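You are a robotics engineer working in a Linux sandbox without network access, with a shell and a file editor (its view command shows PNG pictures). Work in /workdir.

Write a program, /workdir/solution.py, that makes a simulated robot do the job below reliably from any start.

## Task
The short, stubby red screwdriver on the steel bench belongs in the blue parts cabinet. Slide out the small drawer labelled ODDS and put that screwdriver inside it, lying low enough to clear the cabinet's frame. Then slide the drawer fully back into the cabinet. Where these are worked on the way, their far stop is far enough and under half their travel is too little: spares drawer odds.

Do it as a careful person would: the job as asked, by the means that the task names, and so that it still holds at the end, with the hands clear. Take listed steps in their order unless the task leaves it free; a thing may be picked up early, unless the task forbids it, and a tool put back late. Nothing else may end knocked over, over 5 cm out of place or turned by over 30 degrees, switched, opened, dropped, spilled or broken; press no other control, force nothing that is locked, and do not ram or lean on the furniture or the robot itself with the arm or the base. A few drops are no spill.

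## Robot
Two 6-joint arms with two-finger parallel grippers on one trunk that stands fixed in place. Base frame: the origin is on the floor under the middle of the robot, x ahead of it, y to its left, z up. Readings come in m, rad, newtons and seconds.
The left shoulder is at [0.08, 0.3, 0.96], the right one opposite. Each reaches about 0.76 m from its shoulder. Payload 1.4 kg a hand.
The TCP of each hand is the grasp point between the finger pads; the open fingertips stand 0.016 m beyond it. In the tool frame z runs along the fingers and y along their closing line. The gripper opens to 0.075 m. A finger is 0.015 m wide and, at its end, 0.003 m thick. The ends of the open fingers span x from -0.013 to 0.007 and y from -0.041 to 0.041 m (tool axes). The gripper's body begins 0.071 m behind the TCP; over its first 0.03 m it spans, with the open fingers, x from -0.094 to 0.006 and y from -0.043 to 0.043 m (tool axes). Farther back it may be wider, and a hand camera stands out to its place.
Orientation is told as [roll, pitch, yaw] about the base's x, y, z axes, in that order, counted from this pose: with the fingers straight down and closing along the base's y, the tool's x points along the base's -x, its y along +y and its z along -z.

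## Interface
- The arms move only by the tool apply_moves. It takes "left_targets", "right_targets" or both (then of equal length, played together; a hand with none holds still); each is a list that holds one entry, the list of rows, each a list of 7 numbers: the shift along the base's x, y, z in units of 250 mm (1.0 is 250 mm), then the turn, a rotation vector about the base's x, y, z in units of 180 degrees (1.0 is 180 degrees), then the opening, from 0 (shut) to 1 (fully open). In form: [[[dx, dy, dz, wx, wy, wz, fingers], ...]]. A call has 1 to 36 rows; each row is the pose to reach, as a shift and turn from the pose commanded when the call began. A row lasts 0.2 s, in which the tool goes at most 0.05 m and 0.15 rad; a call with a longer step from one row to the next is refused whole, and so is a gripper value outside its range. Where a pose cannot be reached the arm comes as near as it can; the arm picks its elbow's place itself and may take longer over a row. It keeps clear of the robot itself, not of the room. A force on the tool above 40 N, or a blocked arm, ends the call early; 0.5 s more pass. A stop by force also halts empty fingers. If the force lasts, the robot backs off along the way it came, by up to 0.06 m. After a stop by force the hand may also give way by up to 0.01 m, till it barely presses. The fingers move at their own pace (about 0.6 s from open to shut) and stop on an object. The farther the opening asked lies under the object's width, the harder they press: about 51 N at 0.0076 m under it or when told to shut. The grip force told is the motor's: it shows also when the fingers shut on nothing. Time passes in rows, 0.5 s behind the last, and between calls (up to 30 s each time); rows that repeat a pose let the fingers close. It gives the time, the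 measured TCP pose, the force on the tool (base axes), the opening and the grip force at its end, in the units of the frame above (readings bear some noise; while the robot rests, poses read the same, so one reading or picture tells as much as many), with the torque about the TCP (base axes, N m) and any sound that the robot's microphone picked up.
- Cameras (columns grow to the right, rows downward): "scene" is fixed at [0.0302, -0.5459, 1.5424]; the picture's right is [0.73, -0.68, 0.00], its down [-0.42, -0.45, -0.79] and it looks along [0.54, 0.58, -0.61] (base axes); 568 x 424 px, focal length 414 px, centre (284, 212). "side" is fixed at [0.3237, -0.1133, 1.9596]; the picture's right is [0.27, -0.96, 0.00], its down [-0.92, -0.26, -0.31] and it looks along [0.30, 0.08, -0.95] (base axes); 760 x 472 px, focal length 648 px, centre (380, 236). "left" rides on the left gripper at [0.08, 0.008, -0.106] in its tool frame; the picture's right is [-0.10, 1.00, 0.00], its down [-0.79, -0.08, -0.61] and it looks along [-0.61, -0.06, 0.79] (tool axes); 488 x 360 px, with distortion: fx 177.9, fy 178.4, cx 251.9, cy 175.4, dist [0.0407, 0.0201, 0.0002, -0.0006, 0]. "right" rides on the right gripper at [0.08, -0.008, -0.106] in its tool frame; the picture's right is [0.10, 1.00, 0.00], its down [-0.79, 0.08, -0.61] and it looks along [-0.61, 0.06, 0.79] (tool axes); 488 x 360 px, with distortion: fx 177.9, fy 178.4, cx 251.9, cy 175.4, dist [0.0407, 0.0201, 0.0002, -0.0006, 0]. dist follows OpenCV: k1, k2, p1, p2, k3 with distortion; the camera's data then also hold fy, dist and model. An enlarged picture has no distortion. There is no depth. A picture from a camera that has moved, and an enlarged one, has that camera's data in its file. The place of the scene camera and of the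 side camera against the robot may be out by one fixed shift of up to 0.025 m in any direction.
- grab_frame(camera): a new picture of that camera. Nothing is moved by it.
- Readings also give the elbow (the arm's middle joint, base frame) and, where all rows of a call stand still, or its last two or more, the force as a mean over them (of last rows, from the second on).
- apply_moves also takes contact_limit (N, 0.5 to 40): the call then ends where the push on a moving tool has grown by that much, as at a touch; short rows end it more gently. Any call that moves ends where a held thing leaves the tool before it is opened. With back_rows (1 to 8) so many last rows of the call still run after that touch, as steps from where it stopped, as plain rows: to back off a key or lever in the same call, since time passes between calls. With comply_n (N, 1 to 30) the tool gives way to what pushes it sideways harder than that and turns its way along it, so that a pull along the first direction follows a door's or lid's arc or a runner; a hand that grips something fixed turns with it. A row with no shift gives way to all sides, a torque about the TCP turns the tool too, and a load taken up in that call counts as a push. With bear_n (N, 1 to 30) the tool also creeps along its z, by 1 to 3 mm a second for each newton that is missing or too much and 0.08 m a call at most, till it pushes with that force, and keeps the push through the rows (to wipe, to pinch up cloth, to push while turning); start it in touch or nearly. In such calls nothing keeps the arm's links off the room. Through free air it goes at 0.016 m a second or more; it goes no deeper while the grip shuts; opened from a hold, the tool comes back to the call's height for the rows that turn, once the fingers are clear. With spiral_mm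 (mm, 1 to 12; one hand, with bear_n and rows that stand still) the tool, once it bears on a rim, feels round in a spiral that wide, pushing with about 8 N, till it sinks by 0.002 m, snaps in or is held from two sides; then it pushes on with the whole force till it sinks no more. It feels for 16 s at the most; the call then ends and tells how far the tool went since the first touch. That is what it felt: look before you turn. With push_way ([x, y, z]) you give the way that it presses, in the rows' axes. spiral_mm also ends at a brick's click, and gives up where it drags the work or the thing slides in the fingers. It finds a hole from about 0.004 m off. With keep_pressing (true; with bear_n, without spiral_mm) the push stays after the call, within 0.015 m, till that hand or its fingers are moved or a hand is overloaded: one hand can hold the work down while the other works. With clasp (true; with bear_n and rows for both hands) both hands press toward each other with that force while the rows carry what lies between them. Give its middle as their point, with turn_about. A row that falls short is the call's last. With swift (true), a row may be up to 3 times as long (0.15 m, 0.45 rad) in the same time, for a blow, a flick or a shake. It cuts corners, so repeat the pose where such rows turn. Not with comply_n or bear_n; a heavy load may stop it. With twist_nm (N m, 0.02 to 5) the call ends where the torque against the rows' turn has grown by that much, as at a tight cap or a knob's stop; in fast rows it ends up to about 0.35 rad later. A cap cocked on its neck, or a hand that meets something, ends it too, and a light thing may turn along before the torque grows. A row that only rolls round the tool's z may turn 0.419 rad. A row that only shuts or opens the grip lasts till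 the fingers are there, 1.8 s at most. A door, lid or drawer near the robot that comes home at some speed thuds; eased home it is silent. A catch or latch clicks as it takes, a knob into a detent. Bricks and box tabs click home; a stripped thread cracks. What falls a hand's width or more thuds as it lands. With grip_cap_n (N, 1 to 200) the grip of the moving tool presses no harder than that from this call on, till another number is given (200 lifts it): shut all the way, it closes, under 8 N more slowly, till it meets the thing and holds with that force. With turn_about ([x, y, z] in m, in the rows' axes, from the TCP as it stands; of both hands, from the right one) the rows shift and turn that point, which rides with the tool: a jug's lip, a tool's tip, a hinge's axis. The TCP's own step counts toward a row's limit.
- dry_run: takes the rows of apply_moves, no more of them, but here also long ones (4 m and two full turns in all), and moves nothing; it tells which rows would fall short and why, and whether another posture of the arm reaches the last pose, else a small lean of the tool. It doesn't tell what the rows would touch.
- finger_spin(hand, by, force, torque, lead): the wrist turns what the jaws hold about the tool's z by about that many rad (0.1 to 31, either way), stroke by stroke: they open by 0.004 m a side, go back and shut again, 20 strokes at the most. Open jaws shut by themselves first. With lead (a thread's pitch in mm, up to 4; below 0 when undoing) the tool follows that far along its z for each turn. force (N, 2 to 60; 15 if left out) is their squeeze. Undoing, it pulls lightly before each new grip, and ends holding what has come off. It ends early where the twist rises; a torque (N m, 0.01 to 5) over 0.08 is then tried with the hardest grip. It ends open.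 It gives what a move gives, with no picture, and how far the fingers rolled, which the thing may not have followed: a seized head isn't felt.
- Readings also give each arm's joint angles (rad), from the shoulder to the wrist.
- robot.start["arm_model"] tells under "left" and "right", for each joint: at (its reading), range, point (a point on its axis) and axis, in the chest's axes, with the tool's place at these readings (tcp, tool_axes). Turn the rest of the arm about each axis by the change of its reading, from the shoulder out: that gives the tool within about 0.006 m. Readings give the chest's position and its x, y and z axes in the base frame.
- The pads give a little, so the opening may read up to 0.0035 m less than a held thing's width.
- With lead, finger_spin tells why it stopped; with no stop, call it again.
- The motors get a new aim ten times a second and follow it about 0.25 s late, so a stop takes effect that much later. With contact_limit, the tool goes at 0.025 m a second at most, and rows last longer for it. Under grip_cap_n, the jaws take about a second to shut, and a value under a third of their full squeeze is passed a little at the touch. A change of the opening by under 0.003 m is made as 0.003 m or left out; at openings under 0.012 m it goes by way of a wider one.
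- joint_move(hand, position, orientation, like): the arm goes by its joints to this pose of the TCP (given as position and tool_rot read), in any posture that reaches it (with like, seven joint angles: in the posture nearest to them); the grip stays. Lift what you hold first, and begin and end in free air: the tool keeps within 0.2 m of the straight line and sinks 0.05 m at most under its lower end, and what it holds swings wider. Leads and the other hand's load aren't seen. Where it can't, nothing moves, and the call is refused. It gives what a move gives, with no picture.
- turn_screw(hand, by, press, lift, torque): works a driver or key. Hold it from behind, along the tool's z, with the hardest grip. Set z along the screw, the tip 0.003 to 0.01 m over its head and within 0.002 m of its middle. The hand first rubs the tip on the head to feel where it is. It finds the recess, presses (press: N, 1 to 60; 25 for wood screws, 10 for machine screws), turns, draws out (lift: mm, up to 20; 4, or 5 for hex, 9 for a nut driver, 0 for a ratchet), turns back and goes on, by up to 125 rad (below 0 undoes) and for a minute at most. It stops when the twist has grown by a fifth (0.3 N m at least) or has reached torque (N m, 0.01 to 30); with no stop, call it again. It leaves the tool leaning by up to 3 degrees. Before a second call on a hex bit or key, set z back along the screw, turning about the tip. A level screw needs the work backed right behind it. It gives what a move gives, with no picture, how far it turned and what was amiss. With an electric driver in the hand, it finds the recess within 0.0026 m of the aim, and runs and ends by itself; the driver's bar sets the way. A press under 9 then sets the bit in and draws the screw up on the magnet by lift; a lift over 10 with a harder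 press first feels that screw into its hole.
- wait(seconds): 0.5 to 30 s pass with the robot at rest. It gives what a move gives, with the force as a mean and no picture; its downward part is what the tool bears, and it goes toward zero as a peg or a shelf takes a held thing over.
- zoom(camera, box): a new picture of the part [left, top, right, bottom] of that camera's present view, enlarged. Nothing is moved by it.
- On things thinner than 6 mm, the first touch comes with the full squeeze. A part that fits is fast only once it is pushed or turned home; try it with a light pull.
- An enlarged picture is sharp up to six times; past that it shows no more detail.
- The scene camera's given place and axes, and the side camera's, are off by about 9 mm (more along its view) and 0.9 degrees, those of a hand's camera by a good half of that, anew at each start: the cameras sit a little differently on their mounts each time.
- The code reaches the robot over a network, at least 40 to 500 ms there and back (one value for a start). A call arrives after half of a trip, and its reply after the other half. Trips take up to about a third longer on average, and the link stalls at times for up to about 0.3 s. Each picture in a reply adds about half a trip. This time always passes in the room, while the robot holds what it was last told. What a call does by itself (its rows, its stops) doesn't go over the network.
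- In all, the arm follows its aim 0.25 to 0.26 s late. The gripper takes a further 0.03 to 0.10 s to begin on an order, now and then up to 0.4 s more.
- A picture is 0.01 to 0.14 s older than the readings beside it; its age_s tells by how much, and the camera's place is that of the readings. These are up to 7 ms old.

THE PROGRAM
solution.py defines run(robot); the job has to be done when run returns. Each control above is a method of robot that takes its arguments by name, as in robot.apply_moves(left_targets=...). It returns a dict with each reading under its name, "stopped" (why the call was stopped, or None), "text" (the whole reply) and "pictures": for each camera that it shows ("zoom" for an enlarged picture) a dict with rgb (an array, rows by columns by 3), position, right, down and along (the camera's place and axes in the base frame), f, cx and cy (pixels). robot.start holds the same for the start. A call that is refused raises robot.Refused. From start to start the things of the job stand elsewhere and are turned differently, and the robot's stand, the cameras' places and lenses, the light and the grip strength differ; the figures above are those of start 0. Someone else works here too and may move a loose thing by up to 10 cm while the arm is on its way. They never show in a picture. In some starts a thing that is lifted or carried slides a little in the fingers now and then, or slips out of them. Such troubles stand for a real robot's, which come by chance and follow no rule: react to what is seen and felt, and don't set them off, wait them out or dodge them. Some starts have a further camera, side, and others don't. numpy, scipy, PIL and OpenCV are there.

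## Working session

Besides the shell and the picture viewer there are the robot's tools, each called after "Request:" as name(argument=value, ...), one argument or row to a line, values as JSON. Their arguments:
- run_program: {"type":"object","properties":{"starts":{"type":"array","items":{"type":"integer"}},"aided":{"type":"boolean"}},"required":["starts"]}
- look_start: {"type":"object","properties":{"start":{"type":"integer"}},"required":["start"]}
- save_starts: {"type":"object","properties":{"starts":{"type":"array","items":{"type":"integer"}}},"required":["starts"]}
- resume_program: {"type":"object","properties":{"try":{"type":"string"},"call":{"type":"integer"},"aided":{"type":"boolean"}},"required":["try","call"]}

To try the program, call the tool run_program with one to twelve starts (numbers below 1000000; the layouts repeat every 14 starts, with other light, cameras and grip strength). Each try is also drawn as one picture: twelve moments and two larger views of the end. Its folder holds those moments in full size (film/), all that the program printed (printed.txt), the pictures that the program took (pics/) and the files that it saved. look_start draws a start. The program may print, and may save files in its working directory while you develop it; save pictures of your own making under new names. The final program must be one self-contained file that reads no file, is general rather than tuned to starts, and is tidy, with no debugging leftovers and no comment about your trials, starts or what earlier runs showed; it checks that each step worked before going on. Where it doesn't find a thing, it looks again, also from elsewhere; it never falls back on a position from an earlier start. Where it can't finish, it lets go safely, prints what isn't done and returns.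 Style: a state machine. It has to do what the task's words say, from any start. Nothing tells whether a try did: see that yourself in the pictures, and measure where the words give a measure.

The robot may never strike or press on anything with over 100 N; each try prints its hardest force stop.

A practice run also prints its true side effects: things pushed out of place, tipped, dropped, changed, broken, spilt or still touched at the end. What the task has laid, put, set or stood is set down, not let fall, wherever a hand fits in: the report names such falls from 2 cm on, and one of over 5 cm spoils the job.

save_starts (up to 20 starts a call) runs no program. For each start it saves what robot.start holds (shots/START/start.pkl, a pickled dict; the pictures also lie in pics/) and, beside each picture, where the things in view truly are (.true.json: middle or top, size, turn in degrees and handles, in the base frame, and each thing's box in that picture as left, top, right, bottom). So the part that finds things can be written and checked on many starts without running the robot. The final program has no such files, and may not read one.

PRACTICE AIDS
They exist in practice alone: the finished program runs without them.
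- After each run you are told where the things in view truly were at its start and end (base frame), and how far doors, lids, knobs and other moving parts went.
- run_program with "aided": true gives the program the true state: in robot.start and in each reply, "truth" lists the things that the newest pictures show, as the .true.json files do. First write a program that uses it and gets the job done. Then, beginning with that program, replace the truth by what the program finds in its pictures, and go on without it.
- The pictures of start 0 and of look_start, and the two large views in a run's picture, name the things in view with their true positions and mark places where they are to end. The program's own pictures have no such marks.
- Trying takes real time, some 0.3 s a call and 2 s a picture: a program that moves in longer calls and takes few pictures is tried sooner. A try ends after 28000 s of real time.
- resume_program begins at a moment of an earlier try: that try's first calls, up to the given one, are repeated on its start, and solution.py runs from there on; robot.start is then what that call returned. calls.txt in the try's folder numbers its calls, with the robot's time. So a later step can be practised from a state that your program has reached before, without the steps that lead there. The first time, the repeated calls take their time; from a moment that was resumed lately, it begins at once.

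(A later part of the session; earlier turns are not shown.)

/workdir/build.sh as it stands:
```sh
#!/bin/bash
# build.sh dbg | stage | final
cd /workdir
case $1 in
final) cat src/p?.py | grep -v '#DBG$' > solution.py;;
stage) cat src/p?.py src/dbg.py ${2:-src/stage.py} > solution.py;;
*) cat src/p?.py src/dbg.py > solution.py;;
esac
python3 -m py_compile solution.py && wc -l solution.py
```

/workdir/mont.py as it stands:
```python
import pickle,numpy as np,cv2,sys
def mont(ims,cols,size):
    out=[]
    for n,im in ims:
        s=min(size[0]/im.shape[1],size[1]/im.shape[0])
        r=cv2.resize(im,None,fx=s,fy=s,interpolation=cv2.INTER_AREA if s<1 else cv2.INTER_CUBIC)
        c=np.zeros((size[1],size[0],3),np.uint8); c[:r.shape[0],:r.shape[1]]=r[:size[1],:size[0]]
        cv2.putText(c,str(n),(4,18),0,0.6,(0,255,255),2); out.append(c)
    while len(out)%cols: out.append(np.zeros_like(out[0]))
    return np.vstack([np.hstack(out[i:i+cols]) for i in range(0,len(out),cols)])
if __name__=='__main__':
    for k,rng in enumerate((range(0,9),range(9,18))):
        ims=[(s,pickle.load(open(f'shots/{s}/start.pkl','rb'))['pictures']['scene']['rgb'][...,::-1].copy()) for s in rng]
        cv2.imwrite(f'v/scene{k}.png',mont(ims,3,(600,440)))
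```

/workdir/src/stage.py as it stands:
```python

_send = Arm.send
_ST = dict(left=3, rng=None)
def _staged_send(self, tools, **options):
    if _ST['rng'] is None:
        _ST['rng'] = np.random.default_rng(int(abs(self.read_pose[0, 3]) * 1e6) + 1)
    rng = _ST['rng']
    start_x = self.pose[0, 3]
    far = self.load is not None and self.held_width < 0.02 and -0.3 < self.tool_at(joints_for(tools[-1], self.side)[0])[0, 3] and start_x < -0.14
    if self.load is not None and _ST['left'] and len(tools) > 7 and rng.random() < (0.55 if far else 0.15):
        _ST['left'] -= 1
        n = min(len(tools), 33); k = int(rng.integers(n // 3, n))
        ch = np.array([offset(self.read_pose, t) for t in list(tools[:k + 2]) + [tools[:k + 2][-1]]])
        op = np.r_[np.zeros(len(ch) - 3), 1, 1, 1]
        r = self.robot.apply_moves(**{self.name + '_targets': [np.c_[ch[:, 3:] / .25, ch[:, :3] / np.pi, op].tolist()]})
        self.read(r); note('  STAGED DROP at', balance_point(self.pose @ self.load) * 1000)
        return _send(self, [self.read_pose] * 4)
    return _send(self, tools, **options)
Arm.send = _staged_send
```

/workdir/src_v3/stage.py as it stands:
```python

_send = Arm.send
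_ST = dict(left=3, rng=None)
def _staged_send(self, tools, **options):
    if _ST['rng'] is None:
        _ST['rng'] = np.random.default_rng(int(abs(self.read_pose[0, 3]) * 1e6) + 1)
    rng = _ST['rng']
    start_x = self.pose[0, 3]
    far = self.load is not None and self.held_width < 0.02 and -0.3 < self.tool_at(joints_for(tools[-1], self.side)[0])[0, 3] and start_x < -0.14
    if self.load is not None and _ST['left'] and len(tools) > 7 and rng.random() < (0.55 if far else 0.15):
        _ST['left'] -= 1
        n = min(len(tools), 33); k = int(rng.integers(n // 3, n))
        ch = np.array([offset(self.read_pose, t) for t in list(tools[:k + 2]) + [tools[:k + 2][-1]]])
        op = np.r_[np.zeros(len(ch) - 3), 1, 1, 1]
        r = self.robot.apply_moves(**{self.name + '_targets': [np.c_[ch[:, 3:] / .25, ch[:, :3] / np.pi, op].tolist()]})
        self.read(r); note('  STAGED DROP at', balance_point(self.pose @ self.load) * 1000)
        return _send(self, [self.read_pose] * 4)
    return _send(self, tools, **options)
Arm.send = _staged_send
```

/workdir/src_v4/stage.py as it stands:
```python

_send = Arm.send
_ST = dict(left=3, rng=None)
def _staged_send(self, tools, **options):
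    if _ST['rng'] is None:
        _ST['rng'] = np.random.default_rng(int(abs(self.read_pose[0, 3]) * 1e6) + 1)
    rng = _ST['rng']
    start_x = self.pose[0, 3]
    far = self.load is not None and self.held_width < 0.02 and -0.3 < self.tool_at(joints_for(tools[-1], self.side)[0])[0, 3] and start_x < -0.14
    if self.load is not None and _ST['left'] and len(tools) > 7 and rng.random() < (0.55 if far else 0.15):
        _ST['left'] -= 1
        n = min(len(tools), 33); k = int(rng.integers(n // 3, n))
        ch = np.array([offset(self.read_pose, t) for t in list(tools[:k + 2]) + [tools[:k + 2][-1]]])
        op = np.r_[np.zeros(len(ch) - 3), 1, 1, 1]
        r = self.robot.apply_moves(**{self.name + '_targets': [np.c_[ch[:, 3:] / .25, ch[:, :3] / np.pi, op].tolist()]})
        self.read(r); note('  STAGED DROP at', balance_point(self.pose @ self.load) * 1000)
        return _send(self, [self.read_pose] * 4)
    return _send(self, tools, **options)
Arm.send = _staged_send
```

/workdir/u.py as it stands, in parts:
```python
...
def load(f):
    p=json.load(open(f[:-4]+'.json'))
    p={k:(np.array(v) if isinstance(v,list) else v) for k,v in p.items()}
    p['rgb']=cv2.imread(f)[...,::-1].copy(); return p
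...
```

Request:
run_program(
  starts=[300,301,302,303,304,305,306,307,308,309,310,311],
)

```text
start 300: the program ran to its end; ended at 200 s after 127 calls; force stops 1, the hardest at 40 N; side effects: none; picture: runs/015_start300/film.png
truly, at the start (base frame, m): spares drawer odds middle [0.873, -0.083, 0.984], slid to 0.0 (shut 0.0, open 0.125); stubby screwdriver middle [0.542, 0.077, 0.896], turned -1.0 degrees; cross screwdriver middle [0.55, -0.32, 0.895], turned 20.0 degrees; parts drawer middle [0.538, -0.34, 0.758], slid to 0.0 (shut 0.0, open 0.384); tool drawer middle [0.538, 0.2, 0.758], slid to 0.0 (shut 0.0, open 0.384); rinse nozzle middle [0.55, -0.12, 0.89], turned 132.0 degrees
truly, at the end (base frame, m): spares drawer odds middle [0.873, -0.083, 0.984], slid to -0.0 (shut 0.0, open 0.125); stubby screwdriver middle [0.905, -0.064, 0.983], turned 20.0 degrees; cross screwdriver middle [0.55, -0.32, 0.895], turned 20.0 degrees; rinse nozzle middle [0.55, -0.12, 0.89], turned 132.0 degrees; parts drawer middle [0.538, -0.34, 0.758], slid to 0.0 (shut 0.0, open 0.384); tool drawer middle [0.538, 0.2, 0.758], slid to 0.0 (shut 0.0, open 0.384)
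truly, parts that move: spares drawer odds slides from 0 (shut) to 125 (open) mm: 0 at the start, 0 to 125 on the way, -0 at the end; parts drawer slides from 0 (shut) to 384 (open) mm: 0 at the start, 0 to 0 on the way, 0 at the end; tool drawer slides from 0 (shut) to 384 (open) mm: 0 at the start, 0 to 0 on the way, 0 at the end; spares drawer springs slides from 0 (shut) to 125 (open) mm: 0 at the start, 0 to 0 on the way, 0 at the end; spares drawer ties slides from 0 (shut) to 125 (open) mm: 0 at the start, 0 to 0 on the way, 0 at the end; spares drawer knobs slides from 0 (shut) to 125 (open) mm: 0 at the start, 0 to 0 on the way, 0 at the end; spares drawer washers slides from 0 (shut) to 125 (open) mm: 0 at the start, 0 to 0 on the way, 0 at the end; spares drawer pins slides from 0 (shut) to 125 (open) mm: 0 at the start, 0 to 0 on the way, 0 at the end
Done: the screwdriver lies in the ODDS drawer, and the drawer is shut.

start 301: the program ran to its end; ended at 159 s after 112 calls; force stops 0; side effects: none; picture: runs/015_start301/film.png
truly, at the start (base frame, m): spares drawer odds middle [0.823, 0.018, 0.984], slid to 0.0 (shut 0.0, open 0.125); stubby screwdriver middle [0.522, 0.203, 0.896], turned 13.0 degrees; cross screwdriver middle [0.45, -0.286, 0.895], turned 20.0 degrees; tool drawer middle [0.488, 0.3, 0.758], slid to 0.0 (shut 0.0, open 0.384); parts drawer middle [0.488, -0.24, 0.758], slid to 0.0 (shut 0.0, open 0.384); rinse nozzle middle [0.5, -0.02, 0.89], turned 132.0 degrees; squeegee middle [0.71, -0.396, 0.892], turned -70.0 degrees
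truly, at the end (base frame, m): spares drawer odds middle [0.822, 0.018, 0.984], slid to 0.0005 (shut 0.0, open 0.125); stubby screwdriver middle [0.844, -0.006, 0.983], turned -23.0 degrees; cross screwdriver middle [0.45, -0.286, 0.895], turned 20.0 degrees; tool drawer middle [0.488, 0.3, 0.758], slid to 0.0 (shut 0.0, open 0.384); parts drawer middle [0.488, -0.24, 0.758], slid to 0.0 (shut 0.0, open 0.384); rinse nozzle middle [0.5, -0.02, 0.89], turned 132.0 degrees
truly, parts that move: spares drawer odds slides from 0 (shut) to 125 (open) mm: 0 at the start, 0 to 125 on the way, 0.5 at the end; tool drawer slides from 0 (shut) to 384 (open) mm: 0 at the start, 0 to 0 on the way, 0 at the end; parts drawer slides from 0 (shut) to 384 (open) mm: 0 at the start, 0 to 0 on the way, 0 at the end; spares drawer lamps slides from 0 (shut) to 125 (open) mm: 0 at the start, 0 to 0 on the way, 0 at the end; spares drawer tape slides from 0 (shut) to 125 (open) mm: 0 at the start, 0 to 0 on the way, 0 at the end; spares drawer springs slides from 0 (shut) to 125 (open) mm: 0 at the start, 0 to 0 on the way, 0 at the end; spares drawer o-rings slides from 0 (shut) to 125 (open) mm: 0 at the start, 0 to 0 on the way, 0 at the end; spares drawer ties slides from 0 (shut) to 125 (open) mm: 0 at the start, 0 to 0 on the way, 0 at the end
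Done: the screwdriver lies in the ODDS drawer, and the drawer is shut.

start 302: the program ran to its end; ended at 218 s after 148 calls; force stops 0; side effects: none; picture: runs/015_start302/film.png
truly, at the start (base frame, m): spares drawer odds middle [0.873, -0.133, 0.984], slid to 0.0 (shut 0.0, open 0.125); stubby screwdriver middle [0.468, 0.069, 0.896], turned 79.0 degrees; cross screwdriver middle [0.5, -0.246, 0.895], turned 20.0 degrees; rinse nozzle middle [0.55, -0.17, 0.89], turned 132.0 degrees; parts drawer middle [0.538, -0.39, 0.758], slid to 0.0 (shut 0.0, open 0.384); tool drawer middle [0.538, 0.15, 0.758], slid to 0.0 (shut 0.0, open 0.384)
truly, at the end (base frame, m): spares drawer odds middle [0.873, -0.133, 0.984], slid to -0.0 (shut 0.0, open 0.125); stubby screwdriver middle [0.881, -0.104, 0.98], turned -2.0 degrees; cross screwdriver middle [0.5, -0.246, 0.895], turned 20.0 degrees; rinse nozzle middle [0.55, -0.17, 0.89], turned 132.0 degrees; parts drawer middle [0.538, -0.39, 0.758], slid to 0.0 (shut 0.0, open 0.384); tool drawer middle [0.538, 0.15, 0.758], slid to 0.0 (shut 0.0, open 0.384)
truly, parts that move: spares drawer odds slides from 0 (shut) to 125 (open) mm: 0 at the start, 0 to 125 on the way, -0 at the end; parts drawer slides from 0 (shut) to 384 (open) mm: 0 at the start, 0 to 0 on the way, 0 at the end; tool drawer slides from 0 (shut) to 384 (open) mm: 0 at the start, 0 to 0 on the way, 0 at the end; spares drawer washers slides from 0 (shut) to 125 (open) mm: 0 at the start, 0 to 0 on the way, 0 at the end; spares drawer springs slides from 0 (shut) to 125 (open) mm: 0 at the start, 0 to 0 on the way, 0 at the end; spares drawer pins slides from 0 (shut) to 125 (open) mm: 0 at the start, 0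 to 0 on the way, 0 at the end; spares drawer feet slides from 0 (shut) to 125 (open) mm: 0 at the start, 0 to 0 on the way, 0 at the end; spares drawer ties slides from 0 (shut) to 125 (open) mm: 0 at the start, 0 to 0 on the way, 0 at the end
put_in: the screwdriver slipped out of the jaws
turn_screwdriver: the screwdriver slipped out of the jaws
Done: the screwdriver lies in the ODDS drawer, and the drawer is shut.

start 303: the program ran to its end; ended at 202 s after 129 calls; force stops 0; side effects: none; picture: runs/015_start303/film.png
truly, at the start (base frame, m): spares drawer odds middle [0.823, 0.018, 0.984], slid to 0.0 (shut 0.0, open 0.125); stubby screwdriver middle [0.543, 0.072, 0.896], turned -151.0 degrees; cross screwdriver middle [0.491, -0.22, 0.895], turned 20.0 degrees; tool drawer middle [0.488, 0.3, 0.758], slid to 0.0 (shut 0.0, open 0.384); parts drawer middle [0.488, -0.24, 0.758], slid to 0.0 (shut 0.0, open 0.384); rinse nozzle middle [0.5, -0.02, 0.89], turned 132.0 degrees
truly, at the end (base frame, m): spares drawer odds middle [0.822, 0.018, 0.984], slid to 0.0002 (shut 0.0, open 0.125); stubby screwdriver middle [0.852, 0.026, 0.979], turned -33.0 degrees; cross screwdriver middle [0.491, -0.22, 0.895], turned 20.0 degrees; tool drawer middle [0.488, 0.3, 0.758], slid to 0.0 (shut 0.0, open 0.384); parts drawer middle [0.488, -0.24, 0.758], slid to 0.0 (shut 0.0, open 0.384); rinse nozzle middle [0.5, -0.02, 0.89], turned 132.0 degrees
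truly, parts that move: spares drawer odds slides from 0 (shut) to 125 (open) mm: 0 at the start, 0 to 125 on the way, 0.2 at the end; tool drawer slides from 0 (shut) to 384 (open) mm: 0 at the start, 0 to 0 on the way, 0 at the end; parts drawer slides from 0 (shut) to 384 (open) mm: 0 at the start, 0 to 0 on the way, 0 at the end; spares drawer lamps slides from 0 (shut) to 125 (open) mm: 0 at the start, 0 to 0 on the way, 0 at the end; spares drawer tape slides from 0 (shut) to 125 (open) mm: 0 at the start, 0 to 0 on the way, 0 at the end; spares drawer springs slides from 0 (shut) to 125 (open) mm: 0 at the start, 0 to 0 on the way, 0 at the end; spares drawer o-rings slides from 0 (shut) to 125 (open) mm: 0 at the start, 0 to 0 on the way, 0 at the end; spares drawer ties slides from 0 (shut) to 125 (open) mm: 0 at the start, 0 to 0 on the way, 0 at the end
Done: the screwdriver lies in the ODDS drawer, and the drawer is shut.

start 304: the program ran to its end; ended at 165 s after 107 calls; force stops 0; side effects: none; picture: runs/015_start304/film.png
truly, at the start (base frame, m): spares drawer odds middle [0.873, -0.133, 0.984], slid to 0.0 (shut 0.0, open 0.125); stubby screwdriver middle [0.496, -0.079, 0.896], turned 24.0 degrees; cross screwdriver middle [0.5, -0.407, 0.895], turned 20.0 degrees; rinse nozzle middle [0.55, -0.17, 0.89], turned 132.0 degrees; parts drawer middle [0.538, -0.39, 0.758], slid to 0.0 (shut 0.0, open 0.384); tool drawer middle [0.538, 0.15, 0.758], slid to 0.0 (shut 0.0, open 0.384)
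truly, at the end (base frame, m): spares drawer odds middle [0.872, -0.133, 0.984], slid to 0.0003 (shut 0.0, open 0.125); stubby screwdriver middle [0.886, -0.101, 0.981], turned 12.0 degrees; cross screwdriver middle [0.5, -0.407, 0.895], turned 20.0 degrees; rinse nozzle middle [0.55, -0.17, 0.89], turned 132.0 degrees; parts drawer middle [0.538, -0.39, 0.758], slid to 0.0 (shut 0.0, open 0.384); tool drawer middle [0.538, 0.15, 0.758], slid to 0.0 (shut 0.0, open 0.384)
truly, parts that move: spares drawer odds slides from 0 (shut) to 125 (open) mm: 0 at the start, 0 to 125 on the way, 0.3 at the end; parts drawer slides from 0 (shut) to 384 (open) mm: 0 at the start, 0 to 0 on the way, 0 at the end; tool drawer slides from 0 (shut) to 384 (open) mm: 0 at the start, 0 to 0 on the way, 0 at the end; spares drawer washers slides from 0 (shut) to 125 (open) mm: 0 at the start, 0 to 0 on the way, 0 at the end; spares drawer pins slides from 0 (shut) to 125 (open) mm: 0 at the start, 0 to 0 on the way, 0 at the end; spares drawer springs slides from 0 (shut) to 125 (open) mm: 0 at the start, 0 to 0 on the way, 0 at the end; spares drawer ties slides from 0 (shut) to 125 (open) mm: 0 at the start, 0 to 0 on the way, 0 at the end; spares drawer feet slides from 0 (shut) to 125 (open) mm: 0 at the start, 0 to 0 on the way, 0 at the end
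Done: the screwdriver lies in the ODDS drawer, and the drawer is shut.

start 305: the program ran to its end; ended at 162 s after 107 calls; force stops 0; side effects: none; picture: runs/015_start305/film.png
truly, at the start (base frame, m): spares drawer odds middle [0.873, -0.133, 0.984], slid to 0.0 (shut 0.0, open 0.125); stubby screwdriver middle [0.569, -0.022, 0.896], turned 19.0 degrees; cross screwdriver middle [0.5, -0.32, 0.895], turned 20.0 degrees; rinse nozzle middle [0.55, -0.17, 0.89], turned 132.0 degrees; parts drawer middle [0.538, -0.39, 0.758], slid to 0.0 (shut 0.0, open 0.384); tool drawer middle [0.538, 0.15, 0.758], slid to 0.0 (shut 0.0, open 0.384)
truly, at the end (base frame, m): spares drawer odds middle [0.872, -0.133, 0.984], slid to 0.0003 (shut 0.0, open 0.125); stubby screwdriver middle [0.887, -0.113, 0.983], turned 18.0 degrees; cross screwdriver middle [0.5, -0.32, 0.895], turned 20.0 degrees; rinse nozzle middle [0.55, -0.17, 0.89], turned 132.0 degrees; parts drawer middle [0.538, -0.39, 0.758], slid to 0.0 (shut 0.0, open 0.384); tool drawer middle [0.538, 0.15, 0.758], slid to 0.0 (shut 0.0, open 0.384)
truly, parts that move: spares drawer odds slides from 0 (shut) to 125 (open) mm: 0 at the start, 0 to 125 on the way, 0.3 at the end; parts drawer slides from 0 (shut) to 384 (open) mm: 0 at the start, 0 to 0 on the way, 0 at the end; tool drawer slides from 0 (shut) to 384 (open) mm: 0 at the start, 0 to 0 on the way, 0 at the end; spares drawer washers slides from 0 (shut) to 125 (open) mm: 0 at the start, 0 to 0 on the way, 0 at the end; spares drawer springs slides from 0 (shut) to 125 (open) mm: 0 at the start, 0 to 0 on the way, 0 at the end; spares drawer pins slides from 0 (shut) to 125 (open) mm: 0 at the start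, 0 to 0 on the way, 0 at the end; spares drawer ties slides from 0 (shut) to 125 (open) mm: 0 at the start, 0 to 0 on the way, 0 at the end; spares drawer feet slides from 0 (shut) to 125 (open) mm: 0 at the start, 0 to 0 on the way, 0 at the end
Done: the screwdriver lies in the ODDS drawer, and the drawer is shut.

start 306: the program ran to its end; ended at 202 s after 133 calls; force stops 0; side effects: none; picture: runs/015_start306/film.png
truly, at the start (base frame, m): spares drawer odds middle [0.873, -0.133, 0.984], slid to 0.0 (shut 0.0, open 0.125); stubby screwdriver middle [0.493, 0.142, 0.896], turned 177.0 degrees; cross screwdriver middle [0.5, -0.3, 0.895], turned 20.0 degrees; rinse nozzle middle [0.55, -0.17, 0.89], turned 132.0 degrees; parts drawer middle [0.538, -0.39, 0.758], slid to 0.0 (shut 0.0, open 0.384); tool drawer middle [0.538, 0.15, 0.758], slid to 0.0 (shut 0.0, open 0.384)
truly, at the end (base frame, m): spares drawer odds middle [0.873, -0.133, 0.984], slid to 0.0002 (shut 0.0, open 0.125); stubby screwdriver middle [0.887, -0.114, 0.983], turned 24.0 degrees; cross screwdriver middle [0.5, -0.3, 0.895], turned 20.0 degrees; rinse nozzle middle [0.55, -0.17, 0.89], turned 132.0 degrees; parts drawer middle [0.538, -0.39, 0.758], slid to 0.0 (shut 0.0, open 0.384)
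truly, parts that move: spares drawer odds slides from 0 (shut) to 125 (open) mm: 0 at the start, 0 to 125 on the way, 0.2 at the end; parts drawer slides from 0 (shut) to 384 (open) mm: 0 at the start, 0 to 0 on the way, 0 at the end; tool drawer slides from 0 (shut) to 384 (open) mm: 0 at the start, 0 to 0 on the way, 0 at the end; spares drawer washers slides from 0 (shut) to 125 (open) mm: 0 at the start, 0 to 0 on the way, 0 at the end; spares drawer springs slides from 0 (shut) to 125 (open) mm: 0 at the start, 0 to 0 on the way, 0 at the end; spares drawer feet slides from 0 (shut) to 125 (open) mm: 0 at the start, 0 to 0 on the way, 0 at the end; spares drawer pins slides from 0 (shut) to 125 (open) mm: 0 at the start, 0 to 0 on the way, 0 at the end; spares drawer seals slides from 0 (shut) to 125 (open) mm: 0 at the start, 0 to 0 on the way, 0 at the end
Done: the screwdriver lies in the ODDS drawer, and the drawer is shut.

start 307: the program ran to its end; ended at 269 s after 158 calls; force stops 0; side effects: none; picture: runs/015_start307/film.png
truly, at the start (base frame, m): spares drawer odds middle [0.873, -0.133, 0.984], slid to 0.0 (shut 0.0, open 0.125); stubby screwdriver middle [0.632, 0.007, 0.896], turned 29.0 degrees; cross screwdriver middle [0.5, -0.272, 0.895], turned 20.0 degrees; rinse nozzle middle [0.55, -0.17, 0.89], turned 132.0 degrees; parts drawer middle [0.538, -0.39, 0.758], slid to 0.0 (shut 0.0, open 0.384); tool drawer middle [0.538, 0.15, 0.758], slid to 0.0 (shut 0.0, open 0.384)
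truly, at the end (base frame, m): spares drawer odds middle [0.873, -0.133, 0.984], slid to -0.0 (shut 0.0, open 0.125); stubby screwdriver middle [0.844, -0.112, 0.981], turned 163.0 degrees; cross screwdriver middle [0.5, -0.272, 0.895], turned 20.0 degrees; rinse nozzle middle [0.55, -0.17, 0.89], turned 132.0 degrees; parts drawer middle [0.538, -0.39, 0.758], slid to 0.0 (shut 0.0, open 0.384); tool drawer middle [0.538, 0.15, 0.758], slid to 0.0 (shut 0.0, open 0.384)
truly, parts that move: spares drawer odds slides from 0 (shut) to 125 (open) mm: 0 at the start, 0 to 125 on the way, -0 at the end; parts drawer slides from 0 (shut) to 384 (open) mm: 0 at the start, 0 to 0 on the way, 0 at the end; tool drawer slides from 0 (shut) to 384 (open) mm: 0 at the start, 0 to 0 on the way, 0 at the end; spares drawer washers slides from 0 (shut) to 125 (open) mm: 0 at the start, 0 to 0 on the way, 0 at the end; spares drawer springs slides from 0 (shut) to 125 (open) mm: 0 at the start, 0 to 0 on the way, 0 at the end; spares drawer pins slides from 0 (shut) to 125 (open) mm: 0 at the start, 0 to 0 on the way, 0 at the end; spares drawer feet slides from 0 (shut) to 125 (open) mm: 0 at the start, 0 to 0 on the way, 0 at the end; spares drawer seals slides from 0 (shut) to 125 (open) mm: 0 at the start, 0 to 0 on the way, 0 at the end
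put_in: the screwdriver slipped out of the jaws
Done: the screwdriver lies in the ODDS drawer, and the drawer is shut.

start 308: the program ran to its end; ended at 200 s after 131 calls; force stops 0; side effects: none; picture: runs/015_start308/film.png
truly, at the start (base frame, m): spares drawer odds middle [0.823, -0.183, 0.984], slid to 0.0 (shut 0.0, open 0.125); stubby screwdriver middle [0.565, 0.058, 0.896], turned 152.0 degrees; rinse nozzle middle [0.5, -0.22, 0.89], turned 132.0 degrees; cross screwdriver middle [0.526, -0.42, 0.895], turned 20.0 degrees; parts drawer middle [0.488, -0.44, 0.758], slid to 0.0 (shut 0.0, open 0.384); tool drawer middle [0.488, 0.1, 0.758], slid to 0.0 (shut 0.0, open 0.384)
truly, at the end (base frame, m): spares drawer odds middle [0.823, -0.183, 0.984], slid to -0.0 (shut 0.0, open 0.125); stubby screwdriver middle [0.824, -0.148, 0.981], turned 11.0 degrees; cross screwdriver middle [0.526, -0.42, 0.895], turned 20.0 degrees; rinse nozzle middle [0.5, -0.22, 0.89], turned 132.0 degrees; parts drawer middle [0.488, -0.44, 0.758], slid to 0.0 (shut 0.0, open 0.384)
truly, parts that move: spares drawer odds slides from 0 (shut) to 125 (open) mm: 0 at the start, 0 to 125 on the way, -0 at the end; parts drawer slides from 0 (shut) to 384 (open) mm: 0 at the start, 0 to 0 on the way, 0 at the end; tool drawer slides from 0 (shut) to 384 (open) mm: 0 at the start, 0 to 0 on the way, 0 at the end; spares drawer washers slides from 0 (shut) to 125 (open) mm: 0 at the start, 0 to 0 on the way, 0 at the end; spares drawer feet slides from 0 (shut) to 125 (open) mm: 0 at the start, 0 to 0 on the way, 0 at the end; spares drawer pins slides from 0 (shut) to 125 (open) mm: 0 at the start, 0 to 0 on the way, 0 at the end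; spares drawer nuts slides from 0 (shut) to 125 (open) mm: 0 at the start, 0 to 0 on the way, 0 at the end; spares drawer springs slides from 0 (shut) to 125 (open) mm: 0 at the start, 0 to 0 on the way, 0 at the end
Done: the screwdriver lies in the ODDS drawer, and the drawer is shut.

start 309: the program ran to its end; ended at 239 s after 129 calls; force stops 0; side effects: none; picture: runs/015_start309/film.png
truly, at the start (base frame, m): spares drawer odds middle [0.823, 0.018, 0.984], slid to 0.0 (shut 0.0, open 0.125); stubby screwdriver middle [0.588, 0.057, 0.896], turned -57.0 degrees; cross screwdriver middle [0.45, -0.286, 0.895], turned 20.0 degrees; tool drawer middle [0.488, 0.3, 0.758], slid to 0.0 (shut 0.0, open 0.384); parts drawer middle [0.488, -0.24, 0.758], slid to 0.0 (shut 0.0, open 0.384); rinse nozzle middle [0.5, -0.02, 0.89], turned 132.0 degrees; squeegee middle [0.71, -0.396, 0.892], turned -70.0 degrees
truly, at the end (base frame, m): spares drawer odds middle [0.822, 0.018, 0.984], slid to 0.0005 (shut 0.0, open 0.125); stubby screwdriver middle [0.838, 0.013, 0.983], turned -23.0 degrees; cross screwdriver middle [0.45, -0.286, 0.895], turned 20.0 degrees; tool drawer middle [0.488, 0.3, 0.758], slid to 0.0 (shut 0.0, open 0.384); parts drawer middle [0.488, -0.24, 0.758], slid to 0.0 (shut 0.0, open 0.384); rinse nozzle middle [0.5, -0.02, 0.89], turned 132.0 degrees
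truly, parts that move: spares drawer odds slides from 0 (shut) to 125 (open) mm: 0 at the start, 0 to 125 on the way, 0.5 at the end; tool drawer slides from 0 (shut) to 384 (open) mm: 0 at the start, 0 to 0 on the way, 0 at the end; parts drawer slides from 0 (shut) to 384 (open) mm: 0 at the start, 0 to 0 on the way, 0 at the end; spares drawer lamps slides from 0 (shut) to 125 (open) mm: 0 at the start, 0 to 0 on the way, 0 at the end; spares drawer tape slides from 0 (shut) to 125 (open) mm: 0 at the start, 0 to 0 on the way, 0 at the end; spares drawer springs slides from 0 (shut) to 125 (open) mm: 0 at the start, 0 to 0 on the way, 0 at the end; spares drawer ties slides from 0 (shut) to 125 (open) mm: 0 at the start, 0 to 0 on the way, 0 at the end; spares drawer o-rings slides from 0 (shut) to 125 (open) mm: 0 at the start, 0 to 0 on the way, 0 at the end
Done: the screwdriver lies in the ODDS drawer, and the drawer is shut.

start 310: the program ran to its end; ended at 248 s after 144 calls; force stops 0; side effects: none; picture: runs/015_start310/film.png
truly, at the start (base frame, m): spares drawer odds middle [0.823, 0.018, 0.984], slid to 0.0 (shut 0.0, open 0.125); stubby screwdriver middle [0.559, 0.139, 0.896], turned -68.0 degrees; cross screwdriver middle [0.52, -0.22, 0.895], turned 20.0 degrees; tool drawer middle [0.488, 0.3, 0.758], slid to 0.0 (shut 0.0, open 0.384); parts drawer middle [0.488, -0.24, 0.758], slid to 0.0 (shut 0.0, open 0.384); rinse nozzle middle [0.5, -0.02, 0.89], turned 132.0 degrees
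truly, at the end (base frame, m): spares drawer odds middle [0.822, 0.018, 0.984], slid to 0.0003 (shut 0.0, open 0.125); stubby screwdriver middle [0.832, -0.005, 0.983], turned -22.0 degrees; cross screwdriver middle [0.52, -0.22, 0.895], turned 20.0 degrees; tool drawer middle [0.488, 0.3, 0.758], slid to 0.0 (shut 0.0, open 0.384); parts drawer middle [0.488, -0.24, 0.758], slid to 0.0 (shut 0.0, open 0.384); rinse nozzle middle [0.5, -0.02, 0.89], turned 132.0 degrees
truly, parts that move: spares drawer odds slides from 0 (shut) to 125 (open) mm: 0 at the start, 0 to 125 on the way, 0.3 at the end; tool drawer slides from 0 (shut) to 384 (open) mm: 0 at the start, 0 to 0 on the way, 0 at the end; parts drawer slides from 0 (shut) to 384 (open) mm: 0 at the start, 0 to 0 on the way, 0 at the end; spares drawer lamps slides from 0 (shut) to 125 (open) mm: 0 at the start, 0 to 0 on the way, 0 at the end; spares drawer tape slides from 0 (shut) to 125 (open) mm: 0 at the start, 0 to 0 on the way, 0 at the end; spares drawer o-rings slides from 0 (shut) to 125 (open) mm: 0 at the start, 0 to 0 on the way, 0 at the end; spares drawer springs slides from 0 (shut) to 125 (open) mm: 0 at the start, 0 to 0 on the way, 0 at the end; spares drawer ties slides from 0 (shut) to 125 (open) mm: 0 at the start, 0 to 0 on the way, 0 at the end
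put_in: the screwdriver slipped out of the jaws
Done: the screwdriver lies in the ODDS drawer, and the drawer is shut.

start 311: the program ran to its end; ended at 280 s after 160 calls; force stops 0; side effects: none; picture: runs/015_start311/film.png
truly, at the start (base frame, m): spares drawer odds middle [0.873, -0.133, 0.984], slid to 0.0 (shut 0.0, open 0.125); stubby screwdriver middle [0.631, -0.073, 0.896], turned 37.0 degrees; cross screwdriver middle [0.5, -0.301, 0.895], turned 20.0 degrees; rinse nozzle middle [0.55, -0.17, 0.89], turned 132.0 degrees; parts drawer middle [0.538, -0.39, 0.758], slid to 0.0 (shut 0.0, open 0.384); tool drawer middle [0.538, 0.15, 0.758], slid to 0.0 (shut 0.0, open 0.384)
truly, at the end (base frame, m): spares drawer odds middle [0.873, -0.133, 0.984], slid to -0.0 (shut 0.0, open 0.125); stubby screwdriver middle [0.896, -0.124, 0.98], turned 9.0 degrees; cross screwdriver middle [0.5, -0.301, 0.895], turned 20.0 degrees; rinse nozzle middle [0.55, -0.17, 0.89], turned 132.0 degrees; parts drawer middle [0.538, -0.39, 0.758], slid to 0.0 (shut 0.0, open 0.384); tool drawer middle [0.538, 0.15, 0.758], slid to 0.0 (shut 0.0, open 0.384)
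truly, parts that move: spares drawer odds slides from 0 (shut) to 125 (open) mm: 0 at the start, 0 to 125 on the way, -0 at the end; parts drawer slides from 0 (shut) to 384 (open) mm: 0 at the start, 0 to 0 on the way, 0 at the end; tool drawer slides from 0 (shut) to 384 (open) mm: 0 at the start, 0 to 0 on the way, 0 at the end; spares drawer washers slides from 0 (shut) to 125 (open) mm: 0 at the start, 0 to 0 on the way, 0 at the end; spares drawer pins slides from 0 (shut) to 125 (open) mm: 0 at the start, 0 to 0 on the way, 0 at the end; spares drawer springs slides from 0 (shut) to 125 (open) mm: 0 at the start, 0 to 0 on the way, 0 at the end; spares drawer ties slides from 0 (shut) to 125 (open) mm: 0 at the start, 0 to 0 on the way, 0 at the end; spares drawer feet slides from 0 (shut) to 125 (open) mm: 0 at the start, 0 to 0 on the way, 0 at the end
Done: the screwdriver lies in the ODDS drawer, and the drawer is shut.
```

```bash
cd /workdir; cmp solution.py runs/015_start300/solution.py && echo same; grep -n -i -E "stop|force" runs/015_start300/calls.txt | cut -c1-260; echo; tail -32 runs/015_start300/calls.txt | cut -c1-170; ls runs/015_start307/pics | grep png | tr '\n' ' '
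```

```text
same

96 146.7 s apply_moves
97 148.0 s apply_moves
98 149.1 s apply_moves
99 150.6 s apply_moves
100 152.3 s apply_moves
101 154.0 s apply_moves
102 159.3 s apply_moves
103 159.4 s zoom
104 159.9 s zoom
105 166.9 s apply_moves
106 167.1 s zoom
107 168.9 s apply_moves
108 170.0 s apply_moves
109 171.2 s apply_moves
110 172.4 s apply_moves
111 173.5 s apply_moves
112 175.2 s apply_moves
113 177.3 s apply_moves
114 179.3 s apply_moves
115 181.4 s apply_moves
116 182.5 s apply_moves
117 183.6 s apply_moves
118 184.7 s apply_moves
119 185.8 s apply_moves
120 186.9 s apply_moves
121 188.1 s apply_moves
122 189.8 s apply_moves
123 191.3 s apply_moves
124 193.2 s apply_moves
125 193.4 s zoom
126 193.8 s zoom
127 199.8 s apply_moves
000_left.png 000_right.png 000_scene.png 000_side.png 009_zoom.png 011_zoom.png 012_left.png 014_zoom.png 015_zoom.png 017_zoom.png 019_left.png 020_zoom.png 026_zoom.png 028_zoom.png 029_right.png 030_zoom.png 032_zoom.png 034_zoom.png 035_right.png 036_zoom.png 041_zoom.png 042_zoom.png 043_right.png 044_zoom.png 047_zoom.png 048_zoom.png 050_zoom.png 062_zoom.png 069_zoom.png 072_zoom.png 100_zoom.png 101_zoom.png 104_zoom.png 107_zoom.png 109_zoom.png 117_zoom.png 123_zoom.png 125_right.png 127_zoom.png 128_zoom.png 132_zoom.png 187_zoom.png 188_zoom.png 
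```

View /workdir/runs/015_start307/film.png

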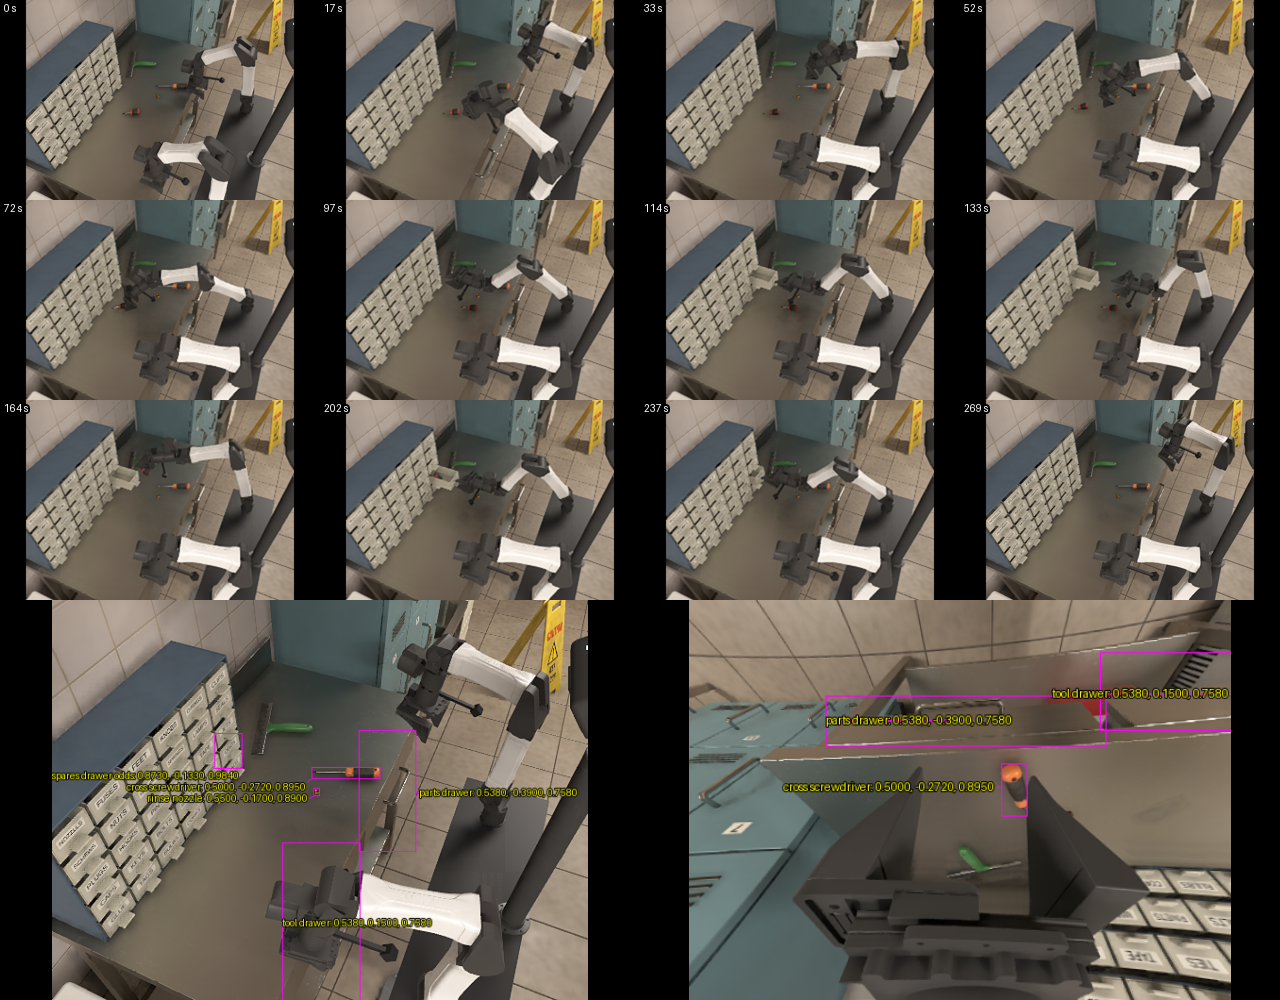

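```bash
cd /workdir && sed -n '72,112p' runs/015_start307/calls.txt | tr '\n' ';' | sed 's/apply_moves/mv/g'; echo; echo; cat runs/015_start300/calls.txt | tr '\n' ';' | sed 's/apply_moves/mv/g; s/ s / /g'; echo; cat runs/015_start300/printed.txt; python3 - <<'E'
import cv2,json
from mont import mont
d='runs/015_start307/pics/'
ims=[(n,cv2.imread(d+n+'.png')) for n in ('104_zoom','107_zoom','109_zoom','117_zoom','125_right','128_zoom')]
cv2.imwrite('v/a.png',mont(ims,3,(400,295)))
for n,_ in ims: 
    j=json.load(open(d+n+'.json')); print(n,{k:j[k] for k in j if k in('position','time_s','t')})
E
```

```text
72 121.3 s mv;73 122.6 s mv;74 123.9 s mv;75 125.2 s mv;76 126.5 s mv;77 128.4 s mv;78 130.1 s mv;79 132.3 s mv;80 132.7 s zoom;81 133.4 s zoom;82 139.8 s mv;83 140.2 s zoom;84 142.1 s mv;85 142.4 s zoom;86 145.2 s mv;87 145.6 s zoom;88 148.2 s mv;89 149.6 s mv;90 150.9 s mv;91 152.2 s mv;92 154.2 s mv;93 156.6 s mv;94 157.0 s zoom;95 163.6 s mv;96 166.2 s mv;97 167.9 s mv;98 171.8 s mv;99 172.2 s zoom;100 173.0 s grab_frame;101 178.9 s mv;102 179.3 s zoom;103 180.0 s zoom;104 190.8 s mv;105 194.1 s mv;106 194.5 s zoom;107 196.3 s mv;108 197.8 s mv;109 199.1 s mv;110 200.4 s mv;111 201.7 s mv;112 203.0 s mv;

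1 1.9 mv;2 3.5 mv;3 5.4 mv;4 7.1 mv;5 10.4 mv;6 11.9 mv;7 12.1 zoom;8 13.8 mv;9 14.0 zoom;10 14.8 grab_frame;11 15.6 zoom;12 18.1 mv;13 18.4 zoom;14 18.8 grab_frame;15 19.1 zoom;16 22.6 mv;17 25.9 mv;18 27.4 mv;19 27.5 zoom;20 29.1 mv;21 29.3 zoom;22 30.0 grab_frame;23 31.0 zoom;24 33.5 mv;25 33.7 zoom;26 34.1 grab_frame;27 34.4 zoom;28 38.2 mv;29 42.4 mv;30 42.5 zoom;31 43.0 zoom;32 45.6 mv;33 45.8 zoom;34 48.4 mv;35 49.8 mv;36 50.9 mv;37 51.9 mv;38 53.6 mv;39 55.7 mv;40 58.0 mv;41 58.2 zoom;42 60.3 mv;43 61.6 mv;44 62.9 mv;45 65.4 mv;46 67.5 mv;47 67.7 zoom;48 72.8 mv;49 78.9 mv;50 79.1 zoom;51 80.6 mv;52 81.7 mv;53 83.0 mv;54 84.1 mv;55 85.6 mv;56 87.7 mv;57 89.8 mv;58 91.8 mv;59 93.1 mv;60 94.2 mv;61 95.3 mv;62 96.4 mv;63 97.5 mv;64 98.6 mv;65 99.7 mv;66 100.7 mv;67 102.4 mv;68 103.9 mv;69 105.8 mv;70 106.0 zoom;71 106.4 zoom;72 111.9 mv;73 112.2 zoom;74 112.6 zoom;75 114.8 mv;76 115.9 mv;77 116.1 zoom;78 118.3 mv;79 119.6 mv;80 120.7 mv;81 121.8 mv;82 123.5 mv;83 125.8 mv;84 126.0 zoom;85 132.7 mv;86 134.8 mv;87 135.0 zoom;88 135.4 zoom;89 137.5 mv;90 139.2 mv;91 140.7 mv;92 142.2 mv;93 143.2 mv;94 144.5 mv;95 145.6 mv;96 146.7 mv;97 148.0 mv;98 149.1 mv;99 150.6 mv;100 152.3 mv;101 154.0 mv;102 159.3 mv;103 159.4 zoom;104 159.9 zoom;105 166.9 mv;106 167.1 zoom;107 168.9 mv;108 170.0 mv;109 171.2 mv;110 172.4 mv;111 173.5 mv;112 175.2 mv;113 177.3 mv;114 179.3 mv;115 181.4 mv;116 182.5 mv;117 183.6 mv;118 184.7 mv;119 185.8 mv;120 186.9 mv;121 188.1 mv;122 189.8 mv;123 191.3 mv;124 193.2 mv;125 193.4 zoom;126 193.8 zoom;127 199.8 mv;
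Done: the screwdriver lies in the ODDS drawer, and the drawer is shut.
104_zoom {'position': [0.4129, -0.0988, 1.01]}
107_zoom {'position': [0.4137, -0.0953, 0.9959]}
109_zoom {'position': [0.4371, -0.0894, 0.9814]}
117_zoom {'position': [0.4595, -0.0893, 0.9858]}
125_right {'position': [0.2844, -0.1779, 1.1547]}
128_zoom {'position': [0.5634, -0.1969, 1.2702]}
```

View /workdir/v/a.png

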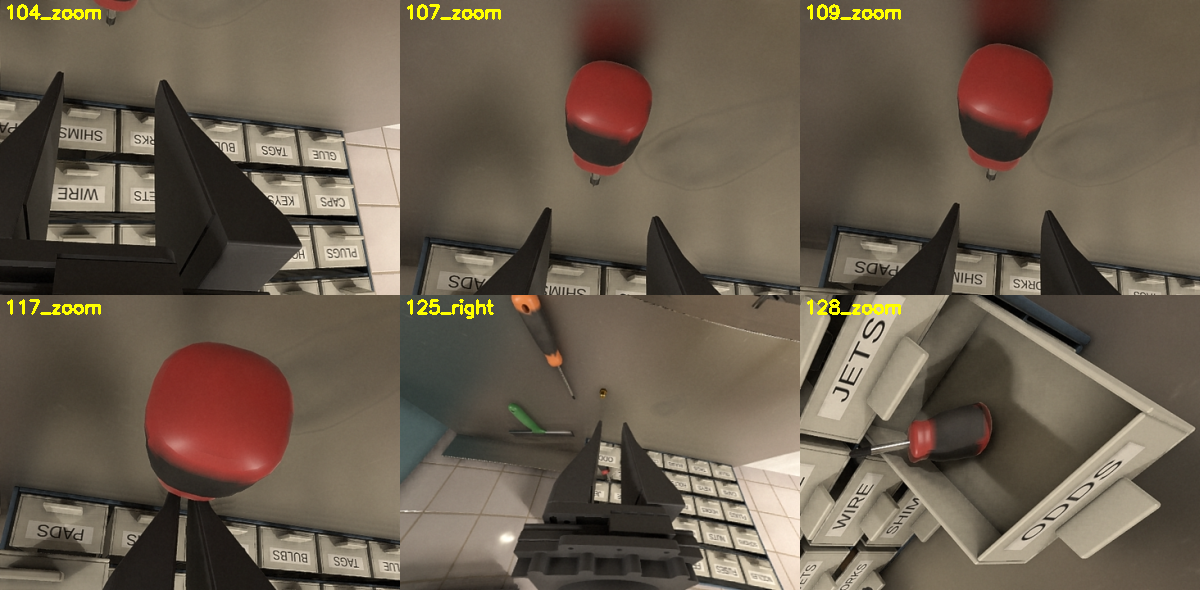

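```bash
cd /workdir
cat > solution.py <<'E'
def run(robot):
    s = robot.start
    print(s['t'], s['stopped'], s['right_force'], s['right_position'], s['left_force'], s['left_position'])
    print(s['text'][:400])
E
```

```text
(no output)
```

Request:
resume_program(
  try="015_start300",
  call=121,
)

```text
start 300: the program ran to its end; ended at 188 s after 0 calls; force stops 1, the hardest at 40 N; side effects: bins d24 is still touched; picture: runs/016_start300/film.png
truly, at the start (base frame, m): spares drawer odds middle [0.873, -0.083, 0.984], slid to 0.0 (shut 0.0, open 0.125); stubby screwdriver middle [0.542, 0.077, 0.896], turned -1.0 degrees; cross screwdriver middle [0.55, -0.32, 0.895], turned 20.0 degrees; parts drawer middle [0.538, -0.34, 0.758], slid to 0.0 (shut 0.0, open 0.384); tool drawer middle [0.538, 0.2, 0.758], slid to 0.0 (shut 0.0, open 0.384); rinse nozzle middle [0.55, -0.12, 0.89], turned 132.0 degrees
truly, at the end (base frame, m): spares drawer odds middle [0.873, -0.083, 0.984], slid to -0.0 (shut 0.0, open 0.125); stubby screwdriver middle [0.905, -0.064, 0.983], turned 20.0 degrees; wash arm jet middle [0.832, -0.106, 1.05], turned -90.0 degrees; spares drawer pads middle [0.873, -0.083, 0.909], slid to 0.0 (shut 0.0, open 0.125); spares drawer jets middle [0.873, -0.083, 1.059], slid to 0.0 (shut 0.0, open 0.125); spares drawer wire middle [0.873, 0.023, 0.984], slid to 0.0 (shut 0.0, open 0.125); spares drawer shims middle [0.873, 0.023, 0.909], slid to 0.0 (shut 0.0, open 0.125); spares drawer tape middle [0.873, 0.023, 1.059], slid to 0.0 (shut 0.0, open 0.125); spares drawer seals middle [0.873, -0.083, 1.134], slid to 0.0 (shut 0.0, open 0.125); spares drawer lamps middle [0.873, 0.023, 1.134], slid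 to 0.0 (shut 0.0, open 0.125); spares drawer rivets middle [0.873, 0.128, 0.984], slid to 0.0 (shut 0.0, open 0.125); spares drawer corks middle [0.873, 0.128, 0.909], slid to 0.0 (shut 0.0, open 0.125); spares drawer ties middle [0.873, 0.128, 1.059], slid to 0.0 (shut 0.0, open 0.125); spares drawer clips middle [0.873, -0.083, 1.209], slid to 0.0 (shut 0.0, open 0.125); rinse nozzle middle [0.55, -0.12, 0.89], turned 132.0 degrees; spares drawer o-rings middle [0.873, 0.023, 1.209], slid to 0.0 (shut 0.0, open 0.125)
truly, parts that move: spares drawer odds slides from 0 (shut) to 125 (open) mm: 0 at the start, 0 to 125 on the way, -0 at the end; parts drawer slides from 0 (shut) to 384 (open) mm: 0 at the start, 0 to 0 on the way, 0 at the end; tool drawer slides from 0 (shut) to 384 (open) mm: 0 at the start, 0 to 0 on the way, 0 at the end; spares drawer springs slides from 0 (shut) to 125 (open) mm: 0 at the start, 0 to 0 on the way, 0 at the end; spares drawer ties slides from 0 (shut) to 125 (open) mm: 0 at the start, 0 to 0 on the way, 0 at the end; spares drawer knobs slides from 0 (shut) to 125 (open) mm: 0 at the start, 0 to 0 on the way, 0 at the end; spares drawer washers slides from 0 (shut) to 125 (open) mm: 0 at the start, 0 to 0 on the way, 0 at the end; spares drawer pins slides from 0 (shut) to 125 (open) mm: 0 at the start, 0 to 0 on the way, 0 at the end
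188.1 stopped in row 2 (right hand): the force on the tool passed its limit at 40 N (the readings are from after the stop); the commanded pose is now the measured one [-5.1, -1.5, -0.3] [0.7787, -0.0763, 0.9807] [-0.4, 0.3, 0.2] [0.2894, 0.361, 1.0689]
t: 188.1
left_position: [0.2894, 0.361, 1.0689]
left_tool_rot: [0.007, -0.223, 0.213]
left_force: [-0.4, 0.3, 0.2]
left_moment: [0.01, 0.01, -0.03]
left_gripper_width: 0.0587
left_gripper_force: 0.0
left_joint angles: [-0.255, -0.108, 0.0, 1.552, 1.473, 1.567, -0.04]
left_elbow: [0.052, 0.2979, 1.222]
right_position: [0.7787, -0.0763, 0.9807]
right_tool_rot: [1.583, -0.051, -1.59]
right_force: [-5
```

```bash
cd /workdir && ./build.sh final && cmp solution.py runs/015_start300/solution.py && echo restored
```

```text
1499 solution.py
restored
```

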